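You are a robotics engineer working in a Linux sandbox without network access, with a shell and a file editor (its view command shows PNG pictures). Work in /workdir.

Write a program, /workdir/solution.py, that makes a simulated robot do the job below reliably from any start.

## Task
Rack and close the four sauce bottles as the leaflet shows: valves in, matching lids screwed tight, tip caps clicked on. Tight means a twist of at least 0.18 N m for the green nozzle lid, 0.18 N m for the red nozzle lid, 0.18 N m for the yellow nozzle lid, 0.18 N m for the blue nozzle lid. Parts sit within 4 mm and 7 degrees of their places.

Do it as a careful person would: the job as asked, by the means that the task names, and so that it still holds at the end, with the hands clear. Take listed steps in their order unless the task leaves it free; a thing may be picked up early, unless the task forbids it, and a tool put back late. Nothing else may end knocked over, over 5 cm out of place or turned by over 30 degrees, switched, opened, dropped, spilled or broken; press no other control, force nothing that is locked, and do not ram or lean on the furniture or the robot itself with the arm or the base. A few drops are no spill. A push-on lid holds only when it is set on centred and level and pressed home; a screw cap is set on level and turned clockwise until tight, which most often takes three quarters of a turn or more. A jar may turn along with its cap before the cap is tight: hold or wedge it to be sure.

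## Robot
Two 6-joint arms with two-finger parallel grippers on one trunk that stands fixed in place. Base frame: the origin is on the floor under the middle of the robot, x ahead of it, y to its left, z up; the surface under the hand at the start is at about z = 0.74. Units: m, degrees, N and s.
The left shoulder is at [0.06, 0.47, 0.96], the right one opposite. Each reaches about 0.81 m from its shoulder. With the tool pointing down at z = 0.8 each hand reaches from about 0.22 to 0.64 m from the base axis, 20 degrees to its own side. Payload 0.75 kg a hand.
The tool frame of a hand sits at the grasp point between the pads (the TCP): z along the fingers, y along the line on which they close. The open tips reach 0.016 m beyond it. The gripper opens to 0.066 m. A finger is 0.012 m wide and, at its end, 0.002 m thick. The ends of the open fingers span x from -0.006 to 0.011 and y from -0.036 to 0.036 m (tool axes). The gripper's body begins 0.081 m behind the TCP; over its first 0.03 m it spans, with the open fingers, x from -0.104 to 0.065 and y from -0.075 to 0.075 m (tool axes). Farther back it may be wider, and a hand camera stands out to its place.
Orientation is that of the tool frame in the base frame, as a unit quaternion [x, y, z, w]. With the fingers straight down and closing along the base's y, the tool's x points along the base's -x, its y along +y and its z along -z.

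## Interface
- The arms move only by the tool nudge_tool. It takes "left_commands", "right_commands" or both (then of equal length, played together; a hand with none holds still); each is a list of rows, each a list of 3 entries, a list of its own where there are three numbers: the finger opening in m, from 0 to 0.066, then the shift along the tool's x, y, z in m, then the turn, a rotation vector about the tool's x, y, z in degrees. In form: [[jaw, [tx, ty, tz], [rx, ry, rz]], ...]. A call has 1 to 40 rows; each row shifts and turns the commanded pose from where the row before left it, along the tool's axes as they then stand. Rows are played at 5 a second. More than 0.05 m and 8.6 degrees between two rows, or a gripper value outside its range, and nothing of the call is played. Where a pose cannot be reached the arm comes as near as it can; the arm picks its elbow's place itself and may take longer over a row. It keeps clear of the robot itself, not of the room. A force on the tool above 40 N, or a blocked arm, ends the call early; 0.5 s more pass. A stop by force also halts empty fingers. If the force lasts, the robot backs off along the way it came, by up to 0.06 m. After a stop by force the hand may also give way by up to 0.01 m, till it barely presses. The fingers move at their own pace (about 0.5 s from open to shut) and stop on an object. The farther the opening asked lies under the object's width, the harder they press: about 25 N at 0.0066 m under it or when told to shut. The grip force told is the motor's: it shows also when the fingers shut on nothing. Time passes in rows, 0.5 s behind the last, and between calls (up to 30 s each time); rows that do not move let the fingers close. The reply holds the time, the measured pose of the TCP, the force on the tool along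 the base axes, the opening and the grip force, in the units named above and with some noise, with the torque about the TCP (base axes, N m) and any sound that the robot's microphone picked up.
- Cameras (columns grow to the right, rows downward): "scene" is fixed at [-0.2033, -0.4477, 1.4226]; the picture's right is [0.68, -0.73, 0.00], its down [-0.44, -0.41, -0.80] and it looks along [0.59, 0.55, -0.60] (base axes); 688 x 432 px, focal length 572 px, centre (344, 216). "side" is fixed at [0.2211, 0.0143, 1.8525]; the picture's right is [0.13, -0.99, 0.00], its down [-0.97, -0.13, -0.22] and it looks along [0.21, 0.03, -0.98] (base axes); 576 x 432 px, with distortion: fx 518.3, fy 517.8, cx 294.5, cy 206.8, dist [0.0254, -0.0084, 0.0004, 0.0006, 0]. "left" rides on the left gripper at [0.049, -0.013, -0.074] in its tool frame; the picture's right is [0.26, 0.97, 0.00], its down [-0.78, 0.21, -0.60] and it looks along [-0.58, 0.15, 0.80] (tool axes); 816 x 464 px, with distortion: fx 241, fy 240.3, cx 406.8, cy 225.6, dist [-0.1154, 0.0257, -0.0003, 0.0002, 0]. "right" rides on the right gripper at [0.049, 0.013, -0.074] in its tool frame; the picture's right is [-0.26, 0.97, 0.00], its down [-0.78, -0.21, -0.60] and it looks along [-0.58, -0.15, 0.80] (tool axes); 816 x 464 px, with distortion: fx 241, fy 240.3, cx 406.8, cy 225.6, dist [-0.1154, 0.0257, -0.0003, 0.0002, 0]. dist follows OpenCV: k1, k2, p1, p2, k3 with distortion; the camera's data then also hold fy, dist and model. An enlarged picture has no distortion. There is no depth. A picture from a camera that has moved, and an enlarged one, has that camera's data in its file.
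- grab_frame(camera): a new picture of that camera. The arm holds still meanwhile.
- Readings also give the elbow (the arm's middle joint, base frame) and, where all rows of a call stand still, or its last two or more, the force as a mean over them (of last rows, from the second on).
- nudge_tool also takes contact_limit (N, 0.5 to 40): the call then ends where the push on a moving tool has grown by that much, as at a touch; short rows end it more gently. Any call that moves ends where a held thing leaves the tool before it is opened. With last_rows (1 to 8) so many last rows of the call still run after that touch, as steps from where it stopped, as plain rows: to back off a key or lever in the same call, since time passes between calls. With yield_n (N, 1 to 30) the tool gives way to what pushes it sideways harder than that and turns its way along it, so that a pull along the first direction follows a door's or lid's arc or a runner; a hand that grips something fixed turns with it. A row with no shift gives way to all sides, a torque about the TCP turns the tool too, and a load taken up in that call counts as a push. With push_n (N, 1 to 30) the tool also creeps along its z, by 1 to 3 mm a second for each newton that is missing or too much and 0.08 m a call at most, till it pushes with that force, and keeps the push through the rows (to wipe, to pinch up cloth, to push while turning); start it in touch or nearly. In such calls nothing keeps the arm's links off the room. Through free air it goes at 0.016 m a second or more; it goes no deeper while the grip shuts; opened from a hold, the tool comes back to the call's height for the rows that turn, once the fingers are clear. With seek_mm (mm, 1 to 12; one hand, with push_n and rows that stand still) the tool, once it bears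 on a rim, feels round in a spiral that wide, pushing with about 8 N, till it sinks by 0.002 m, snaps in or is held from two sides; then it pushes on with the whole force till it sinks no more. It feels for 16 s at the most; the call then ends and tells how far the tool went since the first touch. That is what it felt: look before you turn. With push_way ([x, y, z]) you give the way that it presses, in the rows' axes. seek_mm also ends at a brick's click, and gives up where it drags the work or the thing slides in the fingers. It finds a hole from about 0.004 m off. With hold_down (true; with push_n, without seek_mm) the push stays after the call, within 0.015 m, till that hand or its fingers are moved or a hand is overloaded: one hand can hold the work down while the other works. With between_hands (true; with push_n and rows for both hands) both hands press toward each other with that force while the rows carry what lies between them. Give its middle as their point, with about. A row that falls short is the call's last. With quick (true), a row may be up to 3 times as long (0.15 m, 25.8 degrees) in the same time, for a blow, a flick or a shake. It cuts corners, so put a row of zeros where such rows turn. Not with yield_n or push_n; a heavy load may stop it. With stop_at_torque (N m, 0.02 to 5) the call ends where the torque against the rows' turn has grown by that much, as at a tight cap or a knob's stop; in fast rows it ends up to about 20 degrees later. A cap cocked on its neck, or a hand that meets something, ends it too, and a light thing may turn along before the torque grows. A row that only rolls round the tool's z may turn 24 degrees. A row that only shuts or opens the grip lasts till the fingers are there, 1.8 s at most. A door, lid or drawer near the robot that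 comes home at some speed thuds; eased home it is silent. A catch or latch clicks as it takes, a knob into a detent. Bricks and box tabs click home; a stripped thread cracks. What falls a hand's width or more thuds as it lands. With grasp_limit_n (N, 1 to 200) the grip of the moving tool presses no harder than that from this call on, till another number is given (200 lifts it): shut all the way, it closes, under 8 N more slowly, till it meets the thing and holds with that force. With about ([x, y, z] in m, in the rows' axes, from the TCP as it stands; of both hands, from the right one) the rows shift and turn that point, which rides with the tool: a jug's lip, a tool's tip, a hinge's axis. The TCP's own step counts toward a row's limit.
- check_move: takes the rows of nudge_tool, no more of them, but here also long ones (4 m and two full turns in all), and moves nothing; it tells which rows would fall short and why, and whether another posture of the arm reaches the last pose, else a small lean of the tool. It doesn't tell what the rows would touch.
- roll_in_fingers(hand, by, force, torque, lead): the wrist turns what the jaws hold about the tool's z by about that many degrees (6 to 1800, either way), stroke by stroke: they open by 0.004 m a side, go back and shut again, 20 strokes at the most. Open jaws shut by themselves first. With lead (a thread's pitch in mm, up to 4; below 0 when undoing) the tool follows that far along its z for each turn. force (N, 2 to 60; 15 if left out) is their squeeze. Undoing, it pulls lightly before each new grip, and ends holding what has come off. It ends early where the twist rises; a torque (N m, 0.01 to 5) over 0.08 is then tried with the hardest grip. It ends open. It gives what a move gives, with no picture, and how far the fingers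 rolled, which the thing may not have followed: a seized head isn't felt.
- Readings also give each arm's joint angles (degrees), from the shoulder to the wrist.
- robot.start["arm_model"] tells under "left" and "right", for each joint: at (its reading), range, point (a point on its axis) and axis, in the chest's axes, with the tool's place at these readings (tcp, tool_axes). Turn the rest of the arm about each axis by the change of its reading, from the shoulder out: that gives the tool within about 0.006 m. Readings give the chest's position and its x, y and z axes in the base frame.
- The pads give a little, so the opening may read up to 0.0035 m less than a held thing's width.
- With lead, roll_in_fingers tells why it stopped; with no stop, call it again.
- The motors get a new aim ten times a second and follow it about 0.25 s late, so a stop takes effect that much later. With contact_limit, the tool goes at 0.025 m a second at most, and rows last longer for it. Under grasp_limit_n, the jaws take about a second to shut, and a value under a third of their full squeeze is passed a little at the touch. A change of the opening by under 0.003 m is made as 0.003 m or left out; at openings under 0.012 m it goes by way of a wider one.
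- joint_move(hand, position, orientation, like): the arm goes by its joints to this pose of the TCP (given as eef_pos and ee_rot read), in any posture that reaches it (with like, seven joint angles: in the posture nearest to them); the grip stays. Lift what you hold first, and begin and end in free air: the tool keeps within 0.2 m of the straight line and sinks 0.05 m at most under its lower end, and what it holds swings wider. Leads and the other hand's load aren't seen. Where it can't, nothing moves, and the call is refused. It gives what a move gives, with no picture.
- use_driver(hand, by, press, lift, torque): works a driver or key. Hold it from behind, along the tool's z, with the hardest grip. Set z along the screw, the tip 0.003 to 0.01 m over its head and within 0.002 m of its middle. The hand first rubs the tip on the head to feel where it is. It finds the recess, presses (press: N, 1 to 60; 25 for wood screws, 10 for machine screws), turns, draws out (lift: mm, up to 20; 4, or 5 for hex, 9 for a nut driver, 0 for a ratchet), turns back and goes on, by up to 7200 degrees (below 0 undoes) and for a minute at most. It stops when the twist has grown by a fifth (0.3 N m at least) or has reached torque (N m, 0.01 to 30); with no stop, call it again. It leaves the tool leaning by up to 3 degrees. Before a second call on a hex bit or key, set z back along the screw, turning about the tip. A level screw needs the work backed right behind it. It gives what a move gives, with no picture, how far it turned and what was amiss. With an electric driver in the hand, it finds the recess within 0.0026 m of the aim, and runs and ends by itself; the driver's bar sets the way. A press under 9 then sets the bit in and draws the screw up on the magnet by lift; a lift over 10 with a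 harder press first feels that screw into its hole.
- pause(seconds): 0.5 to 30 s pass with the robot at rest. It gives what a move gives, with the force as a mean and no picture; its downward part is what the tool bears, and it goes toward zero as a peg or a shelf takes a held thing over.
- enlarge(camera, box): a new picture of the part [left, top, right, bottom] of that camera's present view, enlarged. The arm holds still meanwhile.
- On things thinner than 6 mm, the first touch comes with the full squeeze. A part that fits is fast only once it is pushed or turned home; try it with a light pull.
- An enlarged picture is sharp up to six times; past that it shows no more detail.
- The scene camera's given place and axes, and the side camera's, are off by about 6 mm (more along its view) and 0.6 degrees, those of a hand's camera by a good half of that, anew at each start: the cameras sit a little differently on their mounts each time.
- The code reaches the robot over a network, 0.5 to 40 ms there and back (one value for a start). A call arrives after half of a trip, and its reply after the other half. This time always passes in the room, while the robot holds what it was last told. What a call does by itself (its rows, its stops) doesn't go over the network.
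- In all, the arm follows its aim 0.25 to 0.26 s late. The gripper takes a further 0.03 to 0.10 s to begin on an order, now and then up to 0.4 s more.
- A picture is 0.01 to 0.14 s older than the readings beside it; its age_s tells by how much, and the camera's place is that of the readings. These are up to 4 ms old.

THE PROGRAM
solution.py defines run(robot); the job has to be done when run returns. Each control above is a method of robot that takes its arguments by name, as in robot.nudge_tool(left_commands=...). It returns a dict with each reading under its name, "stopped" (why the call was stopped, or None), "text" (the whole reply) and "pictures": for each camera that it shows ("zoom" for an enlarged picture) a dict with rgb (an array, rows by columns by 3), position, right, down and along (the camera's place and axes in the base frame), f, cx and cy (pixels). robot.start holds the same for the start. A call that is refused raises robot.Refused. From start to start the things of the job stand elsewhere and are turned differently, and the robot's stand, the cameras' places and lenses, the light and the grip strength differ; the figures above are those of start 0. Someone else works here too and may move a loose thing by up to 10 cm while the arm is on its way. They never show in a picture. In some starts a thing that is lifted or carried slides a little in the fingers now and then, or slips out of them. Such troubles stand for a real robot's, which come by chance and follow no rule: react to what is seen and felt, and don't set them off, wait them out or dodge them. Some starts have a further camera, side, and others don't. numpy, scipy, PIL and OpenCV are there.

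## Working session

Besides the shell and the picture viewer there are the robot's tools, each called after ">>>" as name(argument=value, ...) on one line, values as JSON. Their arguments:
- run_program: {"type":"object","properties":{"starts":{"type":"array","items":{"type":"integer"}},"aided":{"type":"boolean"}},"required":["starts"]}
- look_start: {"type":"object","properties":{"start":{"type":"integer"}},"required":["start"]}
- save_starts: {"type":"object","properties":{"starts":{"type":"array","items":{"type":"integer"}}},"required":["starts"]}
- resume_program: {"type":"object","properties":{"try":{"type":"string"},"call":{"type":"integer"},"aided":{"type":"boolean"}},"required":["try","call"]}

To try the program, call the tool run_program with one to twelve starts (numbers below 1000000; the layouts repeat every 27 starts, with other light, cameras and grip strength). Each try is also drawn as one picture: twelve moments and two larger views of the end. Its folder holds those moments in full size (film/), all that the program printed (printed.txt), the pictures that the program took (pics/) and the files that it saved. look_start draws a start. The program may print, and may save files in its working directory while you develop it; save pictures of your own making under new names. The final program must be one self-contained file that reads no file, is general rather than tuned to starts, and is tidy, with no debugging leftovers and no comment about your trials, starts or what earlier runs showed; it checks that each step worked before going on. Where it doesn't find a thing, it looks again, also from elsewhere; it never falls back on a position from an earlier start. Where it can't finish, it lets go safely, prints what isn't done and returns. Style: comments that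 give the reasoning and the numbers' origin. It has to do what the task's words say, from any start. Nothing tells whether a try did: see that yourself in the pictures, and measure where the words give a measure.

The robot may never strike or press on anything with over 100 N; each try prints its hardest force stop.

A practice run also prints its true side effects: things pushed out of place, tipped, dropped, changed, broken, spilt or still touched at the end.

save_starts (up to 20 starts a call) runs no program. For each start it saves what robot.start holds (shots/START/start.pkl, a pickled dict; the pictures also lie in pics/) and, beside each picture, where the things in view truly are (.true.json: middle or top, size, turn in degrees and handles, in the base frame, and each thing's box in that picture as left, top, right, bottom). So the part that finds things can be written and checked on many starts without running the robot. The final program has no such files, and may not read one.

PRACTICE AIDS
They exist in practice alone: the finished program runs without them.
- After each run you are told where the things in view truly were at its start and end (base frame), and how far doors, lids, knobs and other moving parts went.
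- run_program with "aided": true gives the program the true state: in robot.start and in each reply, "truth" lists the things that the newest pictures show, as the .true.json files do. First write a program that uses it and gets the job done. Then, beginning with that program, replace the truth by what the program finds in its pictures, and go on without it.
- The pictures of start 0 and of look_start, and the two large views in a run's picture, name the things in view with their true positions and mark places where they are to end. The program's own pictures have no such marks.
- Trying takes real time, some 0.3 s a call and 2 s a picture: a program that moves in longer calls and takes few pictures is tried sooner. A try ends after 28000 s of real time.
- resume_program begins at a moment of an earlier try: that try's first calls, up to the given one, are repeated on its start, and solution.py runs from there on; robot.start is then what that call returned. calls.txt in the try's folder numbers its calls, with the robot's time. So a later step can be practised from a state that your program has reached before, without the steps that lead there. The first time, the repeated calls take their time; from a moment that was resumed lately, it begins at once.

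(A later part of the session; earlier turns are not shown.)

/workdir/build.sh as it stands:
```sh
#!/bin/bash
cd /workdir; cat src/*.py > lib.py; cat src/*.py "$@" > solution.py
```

```bash
cd /workdir && cat exp/devwrap.py exp/hooks.py ksim.py; ls worlds
```

```text
# ======================= DEV ONLY =======================
import pickle as _pk, time as _tm, os as _os, traceback as _tb, sys as _sys, types as _ty, io as _io
class Logged:
    def __init__(s, robot, n0=0):
        s._r=robot; s.start=robot.start; s.Refused=robot.Refused; s.n=n0; s.t0=_tm.time(); s.truth=robot.start.get('truth')
        s.f=open('calls.pkl','wb'); s._dump('start',{},robot.start)
    def _dump(s,name,k,r):
        q=r if isinstance(r,str) else {**{a:b for a,b in r.items() if a!='pictures'},'pictures':{c:{a:b for a,b in v.items() if a!='rgb'} for c,v in r.get('pictures',{}).items()}}
        _pk.dump((s.n,name,k,q,_tm.time()-s.t0),s.f); s.f.flush()
    def __getattr__(s,name):
        if name.startswith('_'): raise AttributeError(name)
        def call(**k):
            s.n+=1
            try: r=getattr(s._r,name)(**k)
            except s._r.Refused as e: s._dump(name,k,str(e)); raise
            s._dump(name,k,r); NOW[0]=s.n
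            if r.get('truth'): s.truth=r['truth']
            return r
        return call
_LOG=[None]; NOW=[0]
def log(*a):
    if _LOG[0] is None: _LOG[0]=open('dev.txt','w')
    print(f'[{NOW[0]}]',*[np.round(x,4).tolist() if isinstance(x,(np.ndarray,float)) else x for x in a],file=_LOG[0],flush=True)
_NAMED={}
def _named():
    G=globals(); N={k:v for k,v in G.items() if (k!="Job" or isinstance(v,type)) and isinstance(v,type) and v.__module__==__name__ or type(v).__name__ in('Round','Slab','Block','Wires')}
    N.update({('BODIES',k):v for k,v in BODIES.items()}); N.update({('FINGERS',k):v[1] for k,v in enumerate(FINGERS)}); return N
def _mk(c): return c.__new__(c)
class _P(_pk.Pickler):
    def __init__(s,f,robot): super().__init__(f); s.ids={id(v):k for k,v in _named().items()}; s.ids[id(robot)]='robot'; s.ids[id(_mk)]='_mk'
    def persistent_id(s,o): return s.ids.get(id(o))
    def reducer_override(s,o):
        if isinstance(o,View):
            d={k:v for k,v in o.__dict__.items() if k not in('smooth','hsv','rgb','cache')}; d['rgb']=o.rgb.astype(np.uint8); return _mk,(View,),d
        return NotImplemented
class _U(_pk.Unpickler):
    def __init__(s,f,robot): super().__init__(f); s.N=_named(); s.N['robot']=robot; s.N['_mk']=_mk
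    def persistent_load(s,k): return s.N[k]
def _setstate(s,d): s.__dict__.update(d); s.rgb=s.rgb.astype(np.float32); s.smooth=cv2.GaussianBlur(s.rgb,(0,0),0.8)
def save_job(job,tag):
    with open(f'job_{tag}_{job.robot.n}.pkl','wb') as f: _P(f,job.robot).dump(job)
    log('checkpoint',tag)
def load_job(path,robot=None):
    View.__setstate__=_setstate
    try: return _U(open(path,'rb'),robot).load()
    finally: del View.__setstate__
def shot(view,thing,fit,blockers):
    img=cv2.convertScaleAbs(view.rgb[:,:,::-1],alpha=1.25); P,T=visible_edges(view,fit.frame,thing.bodies,blockers,7)
    if len(P):
        for u,v in view.project(carry(fit.frame,P)): cv2.circle(img,(int(u*16),int(v*16)),16,(255,0,255) if thing.colour=='yellow' or thing.kind=='valve' else (0,255,255),-1,cv2.LINE_AA,4)
    cv2.putText(img,f'{NOW[0]} {thing.name} {fit.share:.2f}',(8,26),0,0.9,(255,255,0),2)
    _os.makedirs('fit',exist_ok=True); cv2.imwrite(f'fit/{NOW[0]:04d}_{thing.kind}.jpg',img)
def resume(robot):
    """the job of the newest checkpoint whose arms stand as they do now"""
    import glob
    for f in sorted(glob.glob('/workdir/runs/*/job_*.pkl'),reverse=True):
        try: key=_pk.load(open(f.replace('.pkl','.key'),'rb'))
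        except Exception: continue
        if abs(key[0]-robot.start['clock'])<0.25 and np.abs(np.array(key[1])-np.r_[robot.start['left_eef_pos'],robot.start['right_eef_pos']]).max()<0.002:
            R=Logged(robot,int(f.split('_')[-1][:-4])); NOW[0]=R.n; job=load_job(f,R); log('resumed',f)
            for a in job.arms: a.read(robot.start)
            return job
    return None
def checkpoint(job,tag):
    r=job.robot.pause(seconds=0.5)
    for a in job.arms: a.read(r)
    save_job(job,tag); _pk.dump((r['clock'],np.r_[r['left_eef_pos'],r['right_eef_pos']]),open(f'job_{tag}_{job.robot.n}.key','wb'))
def state(arm,tag=''):
    log(tag,arm.hand,'tool',(arm.tool[:3,3]*1000).round(1),'F',arm.force,'M',arm.moment,'w',round(arm.width*1000,1),'sq',arm.squeeze,'lead',np.degrees(arm.aim-arm.joints).round(2))
def begin(robot):
    job=resume(robot) if robot.start['clock']>1 else None
    global JOB; JOB=job
    if job: return job
    JOB=job=Job(Logged(robot))
    for arm in job.arms: arm.anchor()
    play({arm:arm.aims(spaced([arm.tool,pose(UP*max(0,1.05-arm.tool[2,3]))@arm.tool,job.home(arm)],0.04,7.5)) for arm in job.arms})
    job.find_rack()
    for arm in job.arms: job.look_around(arm)
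    job.survey(); job.views=[]; job.sightings=[]; checkpoint(job,'survey')
    return job


# ---- dev hooks: logging and checkpoints from outside
def _mm(v): return np.round(np.asarray(v)*1000,1).tolist()
def _wrap(cls,name,before=None,after=None):
    f=getattr(cls,name)
    def g(self,*a,**k):
        if before: before(self,*a,**k)
        r=f(self,*a,**k)
        if after: after(self,r,*a,**k)
        return r
    setattr(cls,name,g)
_print=print
def print(*a,**k):
    if k: return _print(*a,**k)
    log('!!',*a); _print(f'[{NOW[0]}]',*[str(x)[:150] for x in a])
_fit_thing=fit_thing; _LAST=[None]; SHOTS=True
def fit_thing(view,thing,blockers,*a,**k):
    r=_fit_thing(view,thing,blockers,*a,**k); _LAST[0]=(view,blockers,r); return r
def _look_after(self,fit,arm,thing,reach,spread,points=None,view=None,frame=None):
    log('  look',arm.hand[0],thing.name,'held' if arm.held is thing else '',round(fit.share,2),fit.count,(untwist(inv(thing.frame if frame is None else frame)@fit.frame)*np.repeat([1000,57.3],3)).round(1))
    if SHOTS: shot(_LAST[0][0],thing,fit,_LAST[0][1])
_wrap(Bench,'look',None,_look_after)
def _gone_before(self,view,part): _LAST[0]=None
def _gone_after(self,r,view,part):
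    if _LAST[0] is not None or r: log('  gone?',part.name,r,_LAST[0] and (round(_LAST[0][2].share,2),_LAST[0][2].count))
_wrap(Bench,'gone',_gone_before,_gone_after)
_wrap(Bench,'detect',None,lambda s,r,chart,kind: r and log('detect',[(p.name,_mm(p.place[:2])) for p in r]))
_wrap(Bench,'candidates',None,lambda s,r,chart,votes,like,count: log('  cand',like.name,[(round(a,2),round(b,2)) for a,b,c in r]))
_wrap(Bench,'seek',lambda s: s.lost() and log('SEEK',[p.name for p in s.lost()]))
_wrap(Job,'fetch',lambda s,p,m: log('FETCH',p.name,_mm(p.place),m.arm.hand,'tilt',m.tilt,'h',m.take_heading,m.put_heading,'room',_mm(m.room),'to',_mm(m.place)))
_wrap(Job,'grasp',None,lambda s,r,arm,p,t,h: log('  grasped w',_mm(arm.width),'sq',arm.squeeze,'pad-part',_mm(carry(arm.tool,PAD)-p.place)))
_wrap(Job,'lower',lambda s,arm,p,h: log('  lower from',_mm(foot(arm)-p)),lambda s,r,arm,p,h: log('  lowered',_mm(foot(arm)-p),arm.force))
_wrap(Job,'insert',None,lambda s,r,arm,*a: log('  inserted',_mm(foot(arm)-r),'lean',round(lean(arm.tool@arm.in_hand),1)))
_wrap(Job,'withdraw',None,lambda s,r,arm,p: log('  stands',p.name,_mm(p.place)))
_wrap(Job,'click',None,lambda s,r,arm: log('  click',r,arm.force))
_wrap(Job,'strokes',None,lambda s,r,lid: log('STROKES',lid.name,r[0].hand,*r[1:]))
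_wrap(Job,'stroke',None,lambda s,r,arm,grip,first,last,press,n: log('  stroke',press,r,'z',_mm(carry(grip(first),PAD)[2])))
_wrap(Job,'hang_plate',None,lambda s,r,*a: log('hang',r))
_wrap(Job,'plate_grips',None,lambda s,r,but=(): but or log('  plate room',_mm(r[0])))
_wrap(Job,'recover',lambda s: log('RECOVER'))
def _assemble_before(s,kind,colour,patient):
    if CHECKPOINTS and s.robot.n-s.__dict__.get('ck',-99)>20: s.ck=s.robot.n; s.sightings=[]; checkpoint(s,kind+colour)
    log('=====',kind,colour,'cpu',round(_tm.process_time()),'real',round(_tm.time()-s.robot.t0))
CHECKPOINTS=True
_wrap(Job,'assemble',_assemble_before)
_settle=Arm.settle
def _settle2(self,goal,point=(0,0,0),*a,**k):
    n=NOW[0]; _settle(self,goal,point,*a,**k); log('  settle',NOW[0]-n,_mm(carry(self.tool,point)-carry(goal,point)))
Arm.settle=_settle2
_survey=Bench.survey
Bench.survey=lambda s: None if s.leaflet else _survey(s)
_run=run
def run(robot):
    global JOB
    job=resume(robot) if robot.start['clock']>1 else None
    if job is None: R=Logged(robot); job=Job(R); job.robot=R
    JOB=job; Job.__new__=lambda c,*a: job if a else object.__new__(c); Job.__init__=lambda *a: None
    try: _run(job.robot)
    except Exception: _print(_tb.format_exc()[-900:]); log(_tb.format_exc())
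    log('END cpu',round(_tm.process_time()),'real',round(_tm.time()-job.robot.t0))
# kinematic dry run of the job logic with perfect tracking and vision
from dev import *
import sys,time,lib,types,traceback
def dry(job,verbose=False):
    S=types.SimpleNamespace(calls=0,rows=0,pics=0,moves=[],strokes=[],bad=[],lid=None,minroom=1)
    def play(aims,still=1,**k):
        S.calls+=1; S.rows+=max(len(a.rows(p)) for a,p in aims.items())+still+2.5
        for a,p in aims.items():
            if p: a.joints=a.goal
            if a.jaw: a.width=a.jaw
            elif not a.held:
                t=min([t for t in job.things if t.round],key=lambda t:np.linalg.norm(t.place+UP*HANDLING[t.kind].height-carry(a.tool,PAD)))
                a.width=HANDLING[t.kind].width if np.linalg.norm(t.place+UP*HANDLING[t.kind].height-carry(a.tool,PAD))<0.01 else TAB
            a.heard+='snap'; a.moment=np.array([0,0,0.35 if S.lid and S.lid.turned>560 else 0.08])
    lib.play=play; Arm.anchor=lambda s:None
    def look(self,arm,thing,reach,spread,points=None,view=None,frame=None):
        S.pics+=view is None; self.bodies(); f=thing.frame if frame is None else frame
        if thing.kind=='lid' and thing.on: S.lid=thing; f=f.copy(); f[2,3]=thing.on.place[2]+max(0.1205,0.127-thing.turned/90*MM)
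        return Fit(f.copy(),0.8,100)
    Bench.look=look
    def glance(self,arm): S.pics+=1; return 1
    Bench.glance=glance; Bench.survey=lambda s:None; Bench.seek=lambda s:None
    F,K=Job.fetch,Job.strokes
    def fetch(s,p,m):
        S.moves.append((p.name,m.arm.hand[0],int(m.tilt),int(m.take_heading),int(m.put_heading),round(m.room*1000,1),m.place[2]<0.745)); verbose and print(S.moves[-1]); F(s,p,m)
    def strokes(s,l): r=K(s,l); S.strokes.append((r[0].hand[0],int(r[1]),int(r[2]-r[3]))); return r
    Job.fetch,Job.strokes=fetch,strokes; lib.print=lambda *a:(S.bad.append(str(a[0])),verbose and print(*a))
    try: job.work()
    except Exception: S.bad.append(traceback.format_exc()[-700:])
    Job.fetch,Job.strokes=F,K; return S
if __name__=='__main__':
  for s in sys.argv[1:]:
    job=load_job(f'worlds/{s}.pkl'); t0=time.time(); S=dry(job,len(sys.argv)==2)
    print(s,(job.rack.place[:2]).round(2),'done',sum(p.done for p in job.parts),'cpu',round(time.time()-t0),'calls',S.calls,'sim s',int(S.rows/5),'pics',S.pics,'moves',len(S.moves),'low room',[m[:3]+(float(m[5]),) for m in S.moves if m[5]<6],'max tilt',max(m[2] for m in S.moves or [(0,0,0)]),S.strokes,S.bad[:4],flush=True)
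10.pkl
12.pkl
14.pkl
15.pkl
2.pkl
20.pkl
22.pkl
4.pkl
5.pkl
7.pkl
9.pkl
```

```bash
cd /workdir && export OMP_NUM_THREADS=1 && ./build.sh exp/devwrap.py exp/hooks.py && (timeout 550 python3 ksim.py 2 5 7 9 22 > /tmp/k1.txt 2>&1 &  timeout 550 python3 ksim.py 10 12 14 15 20 > /tmp/k2.txt 2>&1; wait; cat /tmp/k1.txt /tmp/k2.txt)
```

```text
2 [0.51 0.04] done 16 cpu 18 calls 497 sim s 923 pics 200 moves 23 low room [] max tilt 45 [('l', 15, 120), ('r', 40, 105), ('l', 0, 120), ('r', 20, 120)] ['the right arm finds no free way to [ 0.329 -0.001  0.784]', 'the right arm finds no free way to [ 0.329 -0.001  0.784]', 'the right arm finds no free way to [ 0.329 -0.001  0.784]', 'the right arm finds no free way to [ 0.329 -0.001  0.784]']
5 [0.46 0.08] done 14 cpu 14 calls 357 sim s 674 pics 135 moves 15 low room [] max tilt 60 [('l', 0, 120), ('l', 5, 120), ('r', 15, 120)] ['the left arm cannot reach [ 0.223 -0.205  0.792]', 'no hand has room for the valve', 'no hand has room for the valve', 'no hand has room for the valve']
7 [0.51 0.03] done 17 cpu 15 calls 428 sim s 805 pics 171 moves 18 low room [('red cap', 'r', 55, 5.1)] max tilt 55 [('l', 20, 120), ('r', 40, 105), ('l', 0, 120), ('r', 20, 120)] []
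9 [ 0.47 -0.01] done 17 cpu 14 calls 400 sim s 767 pics 158 moves 16 low room [] max tilt 55 [('l', 20, 120), ('r', 10, 120), ('l', 0, 120), ('r', 0, 120)] []
22 [0.46 0.08] done 17 cpu 16 calls 423 sim s 826 pics 170 moves 18 low room [('valve', 'l', 35, 4.5), ('valve', 'l', 40, 0.8)] max tilt 45 [('l', 0, 120), ('l', 5, 120), ('l', 0, 120), ('r', 15, 120)] []
10 [ 0.56 -0.12] done 0 cpu 51 calls 136 sim s 175 pics 12 moves 2 low room [] max tilt 30 [] ['the yellow bottle is in the way, and there is no place for it', 'the yellow bottle is in the way, and there is no place for it', 'the yellow bottle is in the way, and there is no place for it', 'the yellow bottle is in the way, and there is no place for it']
12 [0.56 0.08] done 17 cpu 15 calls 457 sim s 851 pics 180 moves 19 low room [] max tilt 45 [('l', 25, 120), ('l', 35, 90), ('l', 5, 120), ('r', 40, 85)] []
14 [ 0.56 -0.01] done 17 cpu 16 calls 466 sim s 868 pics 191 moves 21 low room [] max tilt 55 [('l', 40, 85), ('r', 40, 100), ('l', 35, 120), ('r', 25, 120)] []
15 [ 0.51 -0.12] done 17 cpu 16 calls 432 sim s 802 pics 177 moves 19 low room [] max tilt 50 [('r', 15, 120), ('r', 0, 120), ('r', 35, 105), ('r', 0, 120)] []
20 [ 0.61 -0.01] done 14 cpu 37 calls 458 sim s 839 pics 171 moves 24 low room [] max tilt 60 [('l', 45, 60), ('l', 40, 95), ('r', 40, 105)] ['the right arm cannot reach [ 0.772 -0.289  0.79 ]', 'the right arm cannot reach [ 0.772 -0.289  0.79 ]', 'the right arm cannot reach [ 0.772 -0.289  0.79 ]', 'the right arm cannot reach [ 0.772 -0.289  0.79 ]']
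```

>>> run_program(starts=[4,9,7,12])

```text
start 4: the program ran to its end; ended at 1177 s after 825 calls; force stops 0; side effects: none; picture: runs/032_start4/film.png
truly, at the start (base frame, m): black bottle plate middle [0.438, 0.035, 0.745], turned -90.0 degrees; mint sauce bottle middle [0.412, 0.379, 0.807], turned 107.0 degrees; drip valve middle [0.339, 0.077, 0.751], turned -138.0 degrees; red wine jus bottle middle [0.345, 0.193, 0.807], turned -7.0 degrees; drip valve middle [0.581, 0.383, 0.751], turned 136.0 degrees; mustard bottle middle [0.422, 0.278, 0.807], turned 90.0 degrees; drip valve middle [0.35, -0.18, 0.751], turned -65.0 degrees; aioli bottle middle [0.498, 0.365, 0.807], turned -116.0 degrees; drip valve middle [0.356, -0.052, 0.751], turned -173.0 degrees; green nozzle lid middle [0.489, -0.233, 0.767], turned -162.0 degrees; green tip cap middle [0.452, -0.292, 0.75], turned 172.0 degrees; red nozzle lid middle [0.577, -0.282, 0.767], turned 171.0 degrees; red tip cap middle [0.299, -0.098, 0.75], turned -123.0 degrees; yellow nozzle lid middle [0.7, -0.273, 0.767], turned 155.0 degrees; yellow tip cap middle [0.4, -0.304, 0.75], turned -104.0 degrees; blue nozzle lid middle [0.575, -0.196, 0.767], turned -99.0 degrees
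truly, at the end (base frame, m): black bottle plate middle [0.563, 0.035, 0.797], turned -90.0 degrees; mint sauce bottle middle [0.564, 0.144, 0.817], turned 44.0 degrees; drip valve middle [0.562, 0.072, 0.886], turned 47.0 degrees; red wine jus bottle middle [0.563, 0.071, 0.817], turned 176.0 degrees; drip valve middle [0.564, 0.143, 0.886], turned 28.0 degrees; mustard bottle middle [0.563, -0.001, 0.817], turned -59.0 degrees; drip valve middle [0.564, -0.074, 0.886], turned -127.0 degrees; aioli bottle middle [0.563, -0.074, 0.817], turned 60.0 degrees; drip valve middle [0.563, 0.0, 0.886], turned -170.0 degrees; green nozzle lid middle [0.564, 0.144, 0.897], turned 19.0 degrees; green tip cap middle [0.564, 0.144, 0.924], turned -138.0 degrees; red nozzle lid middle [0.563, 0.071, 0.897], turned -164.0 degrees; red tip cap middle [0.563, 0.071, 0.924], turned -63.0 degrees; yellow nozzle lid middle [0.563, -0.001, 0.897], turned -31.0 degrees; yellow tip cap middle [0.563, -0.001, 0.924], turned -154.0 degrees; blue nozzle lid middle [0.563, -0.074, 0.897], turned -89.0 degrees
[142] a move was stopped: stopped in row 6 (left hand): the held thing left the tool; the commanded pose is now the measured one
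[825] All four bottles are racked and closed.

start 9: the program ran to its end; ended at 2350 s after 1528 calls; force stops 5, the hardest at 40 N; side effects: none; picture: runs/032_start9/film.png
truly, at the start (base frame, m): black bottle plate middle [0.338, -0.015, 0.745], turned -90.0 degrees; mint sauce bottle middle [0.302, 0.348, 0.807], turned 78.0 degrees; drip valve middle [0.409, 0.234, 0.751], turned 113.0 degrees; red wine jus bottle middle [0.256, 0.218, 0.807], turned 28.0 degrees; drip valve middle [0.239, 0.131, 0.751], turned 99.0 degrees; mustard bottle middle [0.638, 0.265, 0.807], turned 155.0 degrees; drip valve middle [0.281, -0.245, 0.751], turned -72.0 degrees; aioli bottle middle [0.41, 0.319, 0.807], turned 29.0 degrees; drip valve middle [0.267, -0.338, 0.751], turned -23.0 degrees; green nozzle lid middle [0.383, -0.281, 0.767], turned -90.0 degrees; green tip cap middle [0.412, -0.353, 0.75], turned 38.0 degrees; red nozzle lid middle [0.632, -0.325, 0.767], turned 11.0 degrees; red tip cap middle [0.548, -0.106, 0.75], turned -156.0 degrees; yellow nozzle lid middle [0.241, -0.167, 0.767], turned -169.0 degrees; yellow tip cap middle [0.455, -0.253, 0.75], turned -108.0 degrees; blue nozzle lid middle [0.537, -0.296, 0.767], turned 145.0 degrees
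truly, at the end (base frame, m): black bottle plate middle [0.463, -0.014, 0.797], turned -90.0 degrees; mint sauce bottle middle [0.461, 0.095, 0.817], turned -150.0 degrees; red wine jus bottle middle [0.462, 0.023, 0.817], turned 155.0 degrees; drip valve middle [0.461, 0.096, 0.886], turned 166.0 degrees; mustard bottle middle [0.463, -0.051, 0.817], turned 87.0 degrees; drip valve middle [0.463, -0.052, 0.886], turned 28.0 degrees; aioli bottle middle [0.309, 0.265, 0.768], turned 104.0 degrees; drip valve middle [0.267, -0.338, 0.751], turned -23.0 degrees; green nozzle lid middle [0.461, 0.095, 0.897], turned -159.0 degrees; green tip cap middle [0.412, -0.353, 0.75], turned 38.0 degrees; red nozzle lid middle [0.462, 0.023, 0.897], turned -1.0 degrees; red tip cap middle [0.462, 0.023, 0.924], turned -161.0 degrees; yellow nozzle lid middle [0.374, -0.28, 0.756], turned -132.0 degrees; yellow tip cap middle [0.455, -0.253, 0.75], turned -108.0 degrees; blue nozzle lid middle [0.537, -0.296, 0.767], turned 145.0 degrees; blue tip cap middle [0.235, 0.068, 0.75], turned 144.0 degrees
[110] a move was stopped: stopped in row 22 (left hand): the force on the tool passed its limit at 40 N (the readings are from after the stop); the commande
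[161] the plate is not seen where it was
[164] a move was stopped: stopped in row 7 (left hand): the force on the tool passed its limit at 40 N (the readings are from after the stop); the commanded
[167] a move was stopped: stopped in row 4 (left hand): the force on the tool passed its limit at 40 N (the readings are from after the stop); the commanded
[194] a move was stopped: stopped in row 22 (left hand): the force on the tool passed its limit at 40 N (the readings are from after the stop); the commande
[222] the plate is not seen where it was
[272] a move was stopped: stopped in row 5 (left hand): the held thing left the tool; the commanded pose is now the measured one
[423] no bottle for the blue slot is to be seen
[502] no bottle for the blue slot is to be seen
[581] no bottle for the blue slot is to be seen
[746] a move was stopped: stopped in row 4 (left hand): the held thing left the tool; the commanded pose is now the measured one
[756] no longer where it was: yellow lid
[910] the green lid sticks 0.0095 m above its seat
[930] a move was stopped: stopped in row 3 (left hand): the force on the tool passed its limit at 40 N (the readings are from after the stop); the commanded
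[951] a move was stopped: stopped in row 8 (right hand): the held thing left the tool; the commanded pose is now the measured one
[1050] the green lid sticks 0.0094 m above its seat
[1148] no lid for the yellow slot is to be seen
[1175] the green lid sticks 0.0109 m above its seat
[1254] no lid for the yellow slot is to be seen
[1281] the green lid sticks 0.0143 m above its seat
[1360] no lid for the yellow slot is to be seen
[1387] the green lid sticks 0.0112 m above its seat
[1466] no lid for the yellow slot is to be seen
[1493] the green lid sticks 0.0105 m above its seat
[1528] Not done: blue bottle, blue valve, green lid, yellow lid, blue lid, green cap, yellow cap, blue cap

start 7: the program ran to its end; ended at 1496 s after 1026 calls; force stops 1, the hardest at 40 N; side effects: none; picture: runs/032_start7/film.png
truly, at the start (base frame, m): black bottle plate middle [0.376, 0.039, 0.745], turned -91.0 degrees; mint sauce bottle middle [0.523, 0.394, 0.807], turned -2.0 degrees; drip valve middle [0.327, 0.26, 0.751], turned -107.0 degrees; red wine jus bottle middle [0.427, 0.275, 0.807], turned -75.0 degrees; drip valve middle [0.304, 0.343, 0.751], turned 65.0 degrees; mustard bottle middle [0.52, 0.281, 0.807], turned -100.0 degrees; drip valve middle [0.344, -0.18, 0.751], turned 3.0 degrees; aioli bottle middle [0.439, 0.399, 0.807], turned 10.0 degrees; drip valve middle [0.354, -0.281, 0.751], turned -33.0 degrees; green nozzle lid middle [0.645, -0.179, 0.767], turned -93.0 degrees; green tip cap middle [0.281, -0.093, 0.75], turned 159.0 degrees; red nozzle lid middle [0.272, -0.241, 0.767], turned -10.0 degrees; red tip cap middle [0.584, -0.1, 0.75], turned 103.0 degrees; yellow nozzle lid middle [0.465, -0.286, 0.767], turned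 -52.0 degrees; yellow tip cap middle [0.273, 0.087, 0.75], turned -91.0 degrees; blue nozzle lid middle [0.579, -0.266, 0.767], turned 143.0 degrees
truly, at the end (base frame, m): black bottle plate middle [0.513, 0.036, 0.797], turned -90.0 degrees; mint sauce bottle middle [0.511, 0.144, 0.817], turned -16.0 degrees; red wine jus bottle middle [0.514, 0.072, 0.817], turned 81.0 degrees; drip valve middle [0.511, 0.144, 0.886], turned 161.0 degrees; mustard bottle middle [0.512, -0.001, 0.817], turned 166.0 degrees; drip valve middle [0.511, -0.001, 0.886], turned -177.0 degrees; aioli bottle middle [0.511, -0.071, 0.817], turned -81.0 degrees; drip valve middle [0.512, -0.071, 0.886], turned -27.0 degrees; green nozzle lid middle [0.511, 0.144, 0.897], turned 93.0 degrees; green tip cap middle [0.511, 0.144, 0.924], turned -171.0 degrees; red nozzle lid middle [0.514, 0.072, 0.897], turned -63.0 degrees; red tip cap middle [0.514, 0.072, 0.924], turned 94.0 degrees; yellow nozzle lid middle [0.512, -0.001, 0.897], turned 107.0 degrees; yellow tip cap middle [0.512, -0.001, 0.924], turned -160.0 degrees; blue nozzle lid middle [0.511, -0.071, 0.897], turned -118.0 degrees; blue tip cap middle [0.441, -0.226, 0.75], turned -103.0 degrees
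[353] a move was stopped: stopped in row 3 (left hand): the force on the tool passed its limit at 40 N (the readings are from after the stop); the commanded
[363] no longer where it was: yellow lid
[487] the green lid sticks 0.0037 m above its seat
[565] the blue lid sticks 0.0035 m above its seat
[705] the green lid sticks 0.0042 m above its seat
[732] the blue lid sticks 0.0064 m above its seat
[759] the green lid sticks 0.0033 m above its seat
[786] the blue lid sticks 0.0066 m above its seat
[813] the green lid sticks 0.0076 m above its seat
[840] the blue lid sticks 0.0065 m above its seat
[867] the green lid sticks 0.0040 m above its seat
[894] the blue lid sticks 0.0031 m above its seat
[941] the blue lid sticks 0.0035 m above its seat
[1026] Not done: blue lid, blue cap

start 12: the program ran to its end; ended at 1179 s after 845 calls; force stops 6, the hardest at 40 N; side effects: none; picture: runs/032_start12/film.png
truly, at the start (base frame, m): black bottle plate middle [0.447, 0.043, 0.745], turned -91.0 degrees; mint sauce bottle middle [0.644, 0.518, 0.807], turned 47.0 degrees; drip valve middle [0.484, 0.351, 0.751], turned -71.0 degrees; red wine jus bottle middle [0.56, 0.355, 0.807], turned -88.0 degrees; drip valve middle [0.405, 0.32, 0.751], turned 15.0 degrees; mustard bottle middle [0.342, 0.213, 0.807], turned 4.0 degrees; drip valve middle [0.365, -0.203, 0.751], turned 152.0 degrees; aioli bottle middle [0.447, 0.46, 0.807], turned -167.0 degrees; drip valve middle [0.331, -0.297, 0.751], turned 109.0 degrees; green nozzle lid middle [0.561, -0.249, 0.767], turned -112.0 degrees; green tip cap middle [0.365, -0.05, 0.75], turned 115.0 degrees; red nozzle lid middle [0.468, -0.242, 0.767], turned -158.0 degrees; red tip cap middle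 [0.322, 0.397, 0.75], turned 16.0 degrees; yellow nozzle lid middle [0.718, -0.208, 0.767], turned -40.0 degrees; yellow tip cap middle [0.366, 0.093, 0.75], turned 173.0 degrees; blue nozzle lid middle [0.606, -0.166, 0.767], turned 19.0 degrees
truly, at the end (base frame, m): black bottle plate middle [0.563, 0.086, 0.797], turned -90.0 degrees; mint sauce bottle middle [0.561, 0.194, 0.817], turned -30.0 degrees; drip valve middle [0.562, 0.123, 0.886], turned -35.0 degrees; red wine jus bottle middle [0.562, 0.123, 0.817], turned 24.0 degrees; drip valve middle [0.563, 0.051, 0.886], turned -141.0 degrees; mustard bottle middle [0.563, 0.051, 0.817], turned -25.0 degrees; drip valve middle [0.561, 0.195, 0.886], turned 154.0 degrees; aioli bottle middle [0.458, 0.456, 0.807], turned -170.0 degrees; drip valve middle [0.331, -0.297, 0.751], turned 109.0 degrees; green nozzle lid middle [0.561, 0.194, 0.897], turned 83.0 degrees; green tip cap middle [0.561, 0.194, 0.924], turned 145.0 degrees; red nozzle lid middle [0.562, 0.123, 0.897], turned -132.0 degrees; red tip cap middle [0.562, 0.123, 0.924], turned 96.0 degrees; yellow nozzle lid middle [0.563, 0.051, 0.897], turned 51.0 degrees; yellow tip cap middle [0.563, 0.051, 0.924], turned -118.0 degrees; blue nozzle lid middle [0.606, -0.166, 0.767], turned 19.0 degrees
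[168] the plate is not seen where it was
[171] a move was stopped: stopped in row 3 (left hand): the force on the tool passed its limit at 40 N (the readings are from after the stop); the commanded
[175] a move was stopped: stopped in row 3 (left hand): the force on the tool passed its limit at 40 N (the readings are from after the stop); the commanded
[206] the plate is not seen where it was
[209] a move was stopped: stopped in row 3 (left hand): the force on the tool passed its limit at 40 N (the readings are from after the stop); the commanded
[238] the plate is not seen where it was
[241] a move was stopped: stopped in row 3 (left hand): the force on the tool passed its limit at 40 N (the readings are from after the stop); the commanded
[270] the plate is not seen where it was
[298] the plate is not seen where it was
[326] the plate is not seen where it was
[528] a move was stopped: stopped in row 4 (left hand): the force on the tool passed its limit at 40 N (the readings are from after the stop); the commanded
[538] the right arm cannot reach [ 0.713 -0.219  0.78 ]
[644] a move was stopped: stopped in row 4 (left hand): the force on the tool passed its limit at 40 N (the readings are from after the stop); the commanded
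[845] Not done: blue bottle, blue valve, blue lid, blue cap
```

View /workdir/runs/032_start4/film.png

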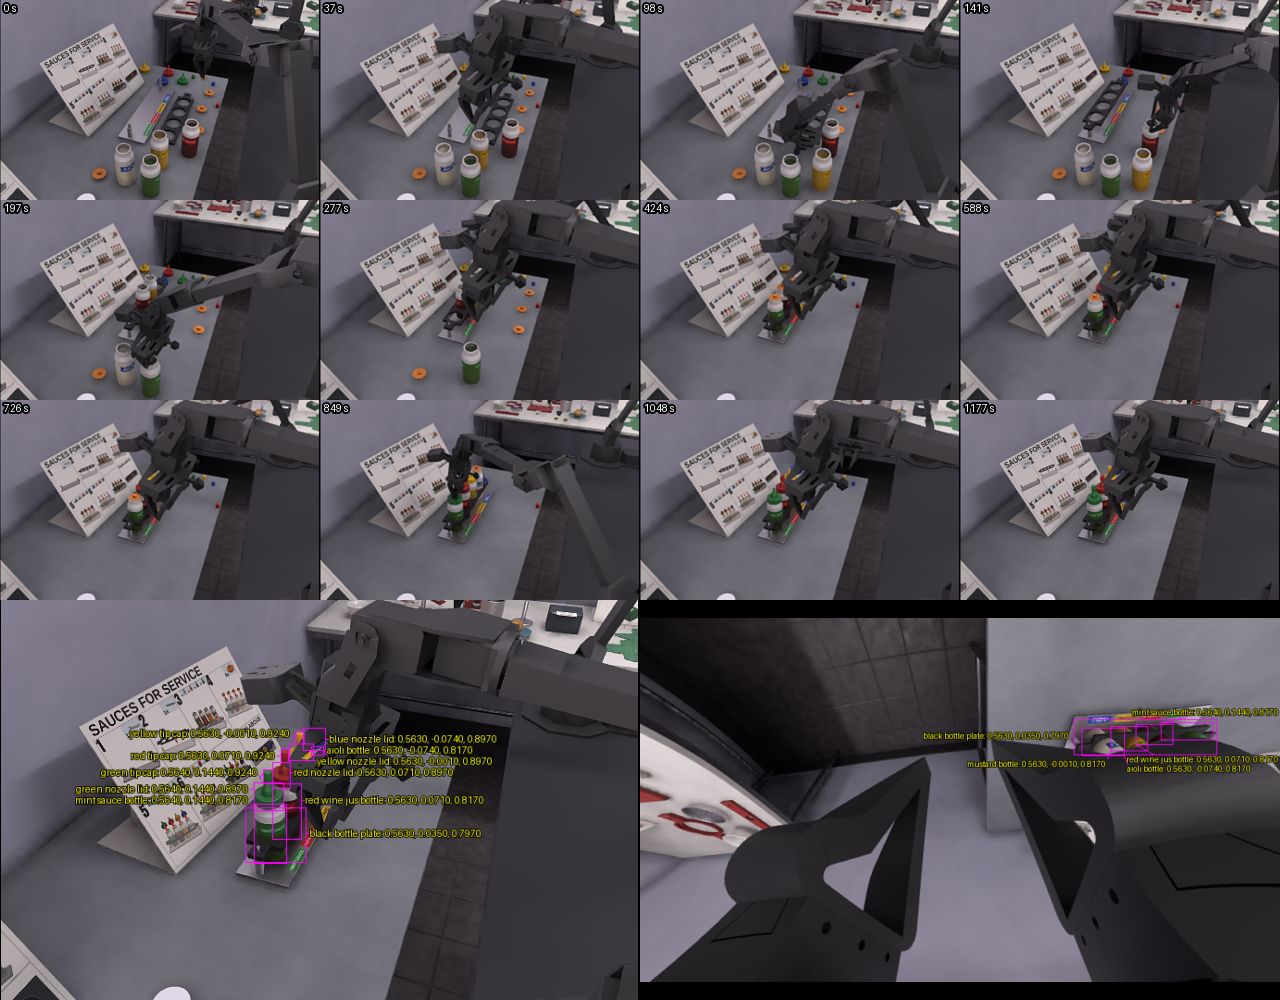

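```bash
cd /workdir && cut -c1-170 runs/032_start4/dev.txt | grep -v "cand\|detect" | sed -n 1,130p
```

```text
[44] checkpoint platered
[44] ===== plate red cpu 19 real 88
[44]   plate room -14.4
[44]   plate room -14.4
[44]   plate room -16.0
[44]   plate room -4.6
[44]   plate room -13.8
[44]   plate room -2.4
[44]   plate room -4.6
[44]   plate room 8.6
[44] FETCH yellow bottle [419.9, 279.2, 740.0] left tilt 5 h -30 -30 room 15.0 to [332.3, 327.4, 740.0]
[46]   gone? green bottle False (np.float64(0.61), 218)
[46]   gone? red bottle False (np.float64(0.54), 135)
[46]   gone? yellow bottle False (np.float64(0.6), 300)
[46]   gone? blue bottle False (np.float64(0.77), 174)
[46]   look l yellow bottle  0.6 300 [-0.6, -0.2, -0.0, -0.1, -0.1, -0.0]
[48]   look l yellow bottle  0.68 615 [-0.1, 0.1, -0.2, -0.1, 0.0, -0.0]
[48]   settle 0 [-0.1, 0.0, 0.1]
[49]   grasped w 41.3 sq 33.2 pad-part [-0.2, 0.2, 125.3]
[51]   look l yellow bottle held 0.68 615 [0.2, 0.2, -0.0, -0.0, -0.1, -0.0]
[54]   look l yellow bottle held 0.73 656 [-0.0, 0.1, 0.1, 0.0, -0.0, 0.0]
[54]   lower from [0.6, 0.5, 20.5]
[55]   lowered [1.5, 0.2, -0.2] [0.0, 1.0, 10.3]
[58]   look l yellow bottle  0.69 624 [-1.3, 0.3, 0.2, -0.1, 0.0, -0.0]
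[58]   stands yellow bottle [332.5, 327.9, 740.1]
[58]   plate room 8.6
[60]   gone? plate False (np.float64(0.91), 817)
[62]   gone? plate False (np.float64(0.93), 835)
[63]   look l plate  0.87 780 [-0.6, -0.3, -0.2, -0.2, 0.3, 0.1]
[64]   look r plate  0.97 630 [-0.7, 1.7, 0.8, 0.3, -0.2, 0.0]
[67]   settle 2 [-0.1, 0.3, 0.3]
[70]   settle 3 [0.0, 0.5, -0.7]
[74]   look l plate held 0.87 780 [0.4, -1.2, -0.4, 0.0, 0.0, -0.2]
[75]   look l rack  0.73 530 [0.3, -0.4, -0.4, -0.2, 0.1, 0.1]
[76]   look r plate held 0.87 483 [0.5, 0.8, 0.8, 0.4, -0.2, -0.4]
[77]   look r rack  0.81 529 [0.1, 1.8, -0.3, 0.3, 0.1, -0.0]
[82] hang True
[85]   look l plate  0.83 747 [0.5, -0.8, -0.6, -0.1, 0.2, 0.2]
[86]   look r plate  0.96 573 [0.1, 2.7, -0.3, 0.4, -0.1, 0.1]
[87] checkpoint bottlered
[87] ===== bottle red cpu 28 real 162
[87] FETCH red bottle [344.2, 193.9, 740.0] left tilt 25 h 10 -40 room 15.0 to [562.0, 73.4, 749.0]
[90]   gone? red bottle False (np.float64(0.56), 283)
[90]   gone? yellow bottle False (np.float64(0.7), 226)
[90]   look l red bottle  0.57 284 [-1.5, -0.7, 0.3, -0.1, 0.1, -0.0]
[92]   look l red bottle  0.73 658 [0.3, 0.6, 0.1, 0.1, -0.1, 0.0]
[93]   settle 1 [-0.8, -0.1, -0.6]
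[94]   grasped w 41.3 sq 33.3 pad-part [-0.6, -0.3, 125.5]
[96]   look l red bottle held 0.74 668 [0.3, 0.4, -0.0, 0.1, -0.1, 0.0]
[98]   look l red bottle held 0.63 569 [-0.3, -0.0, 0.6, 0.0, -0.1, -0.0]
[99]   look l plate  0.95 597 [0.8, 0.0, -0.2, -0.2, 0.2, 0.1]
[102]   settle 2 [0.3, -0.4, 0.3]
[103]   lower from [0.0, 0.0, 47.8]
[104]   lowered [0.9, -1.5, 1.2] [1.2, -1.4, 5.8]
[105]   look l red bottle held 0.58 451 [0.4, 0.1, 0.1, 0.1, -0.2, -0.0]
[105]   inserted [1.4, -2.3, 1.6] lean 0.7
[108]   look l red bottle  0.59 512 [-0.3, 0.4, -0.7, -0.3, -0.1, -0.0]
[108]   stands red bottle [563.8, 71.5, 749.6]
[109] checkpoint bottleyellow
[109] ===== bottle yellow cpu 31 real 194
[109] FETCH yellow bottle [332.5, 327.9, 740.1] left tilt 40 h 30 -70 room 14.5 to [562.6, 1.4, 749.0]
[111]   look l yellow bottle  0.67 289 [-0.5, 0.1, -0.2, 0.1, 0.0, 0.0]
[113]   look l yellow bottle  0.76 653 [-0.2, 0.6, -0.3, 0.4, 0.0, 0.0]
[114]   settle 1 [-0.4, -0.7, 0.3]
[115]   grasped w 41.3 sq 33.5 pad-part [-0.5, -0.6, 126.4]
[117]   look l yellow bottle held 0.74 623 [0.8, 0.4, 0.5, 0.2, -0.4, 0.0]
[119]   look l yellow bottle held 0.68 563 [-1.0, -0.3, -0.1, -0.2, 0.3, 0.0]
[120]   look l plate  0.91 178 [0.8, -2.5, -1.2, -0.1, -1.2, 0.2]
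[126]   settle 5 [-0.7, 1.0, -2.8]
[127]   lower from [0.0, 0.0, 46.0]
[128]   lowered [0.6, -1.4, 1.8] [1.8, -1.0, 4.4]
[129]   look l yellow bottle held 0.67 516 [0.4, 0.1, -0.1, 0.0, -0.1, 0.0]
[129]   inserted [0.2, -1.2, 1.9] lean 0.6
[132]   look l yellow bottle  0.68 583 [-0.3, 0.4, -0.3, -0.4, 0.1, -0.0]
[132]   stands yellow bottle [563.2, -1.8, 749.5]
[133] checkpoint bottlegreen
[133] ===== bottle green cpu 33 real 233
[133] FETCH green bottle [408.9, 380.6, 740.0] left tilt 10 h -10 -30 room 14.3 to [561.4, 145.4, 749.0]
[135]   gone? green bottle False (np.float64(0.48), 242)
[135]   look l green bottle  0.48 242 [-0.7, -0.0, -0.2, 0.1, -0.1, -0.0]
[137]   look l green bottle  0.7 627 [-0.2, 0.1, -0.5, 0.0, -0.0, 0.0]
[137]   settle 0 [0.6, 0.3, 0.1]
[138]   grasped w 41.4 sq 32.7 pad-part [0.5, -0.3, 125.9]
[140]   look l green bottle held 0.61 552 [0.5, -0.2, 0.5, -0.0, -0.2, 0.0]
[142] !! a move was stopped: stopped in row 6 (left hand): the held thing left the tool; the commanded pose is now the measured one
[142] RECOVER
[149] SEEK ['green bottle']
[168] checkpoint bottleblue
[168] ===== bottle blue cpu 37 real 286
[168] FETCH blue bottle [494.8, 367.3, 740.0] left tilt 15 h -10 -50 room 14.9 to [402.3, 17.4, 740.0]
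[170]   gone? blue bottle False (np.float64(0.67), 347)
[170]   look l blue bottle  0.67 347 [-0.3, 0.2, -0.4, 0.1, -0.0, -0.0]
[172]   look l blue bottle  0.73 660 [-0.1, -0.0, -0.2, 0.1, -0.1, 0.0]
[173]   settle 1 [-0.6, 0.3, 0.2]
[174]   grasped w 41.3 sq 33.7 pad-part [-0.4, 0.1, 126.4]
[176]   look l blue bottle held 0.75 677 [0.3, 0.3, 0.2, -0.0, -0.1, -0.0]
[179]   look l blue bottle held 0.69 621 [0.0, -0.0, 0.1, -0.0, -0.0, -0.0]
[179]   lower from [-1.0, -0.1, 21.0]
[180]   lowered [0.5, -1.1, 0.7] [0.1, 0.6, 5.9]
[183]   look l blue bottle  0.73 657 [-0.4, 0.6, -0.1, -0.3, 0.1, -0.0]
[183]   stands blue bottle [402.4, 16.9, 740.6]
[183] FETCH blue bottle [402.4, 16.9, 740.6] right tilt 25 h 50 40 room 15.0 to [563.2, -70.6, 749.0]
[186]   gone? blue bottle False (np.float64(0.76), 389)
[186]   look r blue bottle  0.76 388 [-0.2, 0.2, -0.1, 0.0, -0.1, -0.0]
[188]   look r blue bottle  0.77 689 [-0.1, 0.5, -0.0, 0.2, -0.2, -0.0]
[188]   settle 0 [-0.2, -0.2, -0.0]
[189]   grasped w 41.5 sq 32.8 pad-part [0.6, 0.3, 125.1]
[191]   look r blue bottle held 0.74 662 [0.7, -0.1, -0.3, -0.0, -0.2, 0.0]
[193]   look r blue bottle held 0.68 615 [-0.1, 0.0, 0.2, -0.0, -0.0, -0.0]
[194]   look r plate  0.84 244 [0.4, -0.8, -1.3, -0.1, 0.6, 0.0]
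[200]   settle 5 [-0.4, 1.4, 0.8]
[201]   lower from [0.0, 0.0, 42.4]
[202]   lowered [3.0, 3.1, 1.2] [7.9, 5.9, 6.9]
[203]   look r blue bottle held 0.65 496 [-2.6, 0.1, 0.1, 0.0, 1.2, 0.0]
[203]   inserted [-1.6, 0.2, 1.4] lean 0.4
[206]   look r blue bottle  0.62 526 [-0.0, 0.2, -0.5, 0.0, -0.1, -0.0]
[206]   stands blue bottle [562.1, -71.0, 748.8]
[207] checkpoint bottlegreen
[207] ===== bottle green cpu 41 real 336
[207] FETCH green bottle [424.8, 334.9, 740.0] left tilt 10 h -20 -30 room 14.3 to [561.4, 145.4, 749.0]
[210]   gone? green bottle False (np.float64(0.5), 250)
[210]   look l green bottle  0.5 250 [-0.3, 0.9, -0.0, -0.2, -0.4, 0.0]
[212]   look l green bottle  0.64 576 [-0.9, 0.3, -0.5, -0.0, -0.0, -0.0]
[216]   settle 4 [-0.3, -0.2, 0.8]
[217]   grasped w 40.9 sq 32.4 pad-part [-0.3, -0.5, 127.0]
[219]   look l green bottle held 0.64 573 [0.1, 0.7, 0.3, 0.3, -0.0, 0.0]
[221]   look l green bottle held 0.68 608 [-0.2, -0.0, 0.1, 0.0, 0.1, 0.0]
[222]   look l plate  0.76 427 [0.5, -1.4, 2.3, -0.6, -4.6, -0.1]
[228]   settle 5 [-1.0, 0.8, -1.7]
[229]   lower from [0.0, 0.0, 43.9]
```

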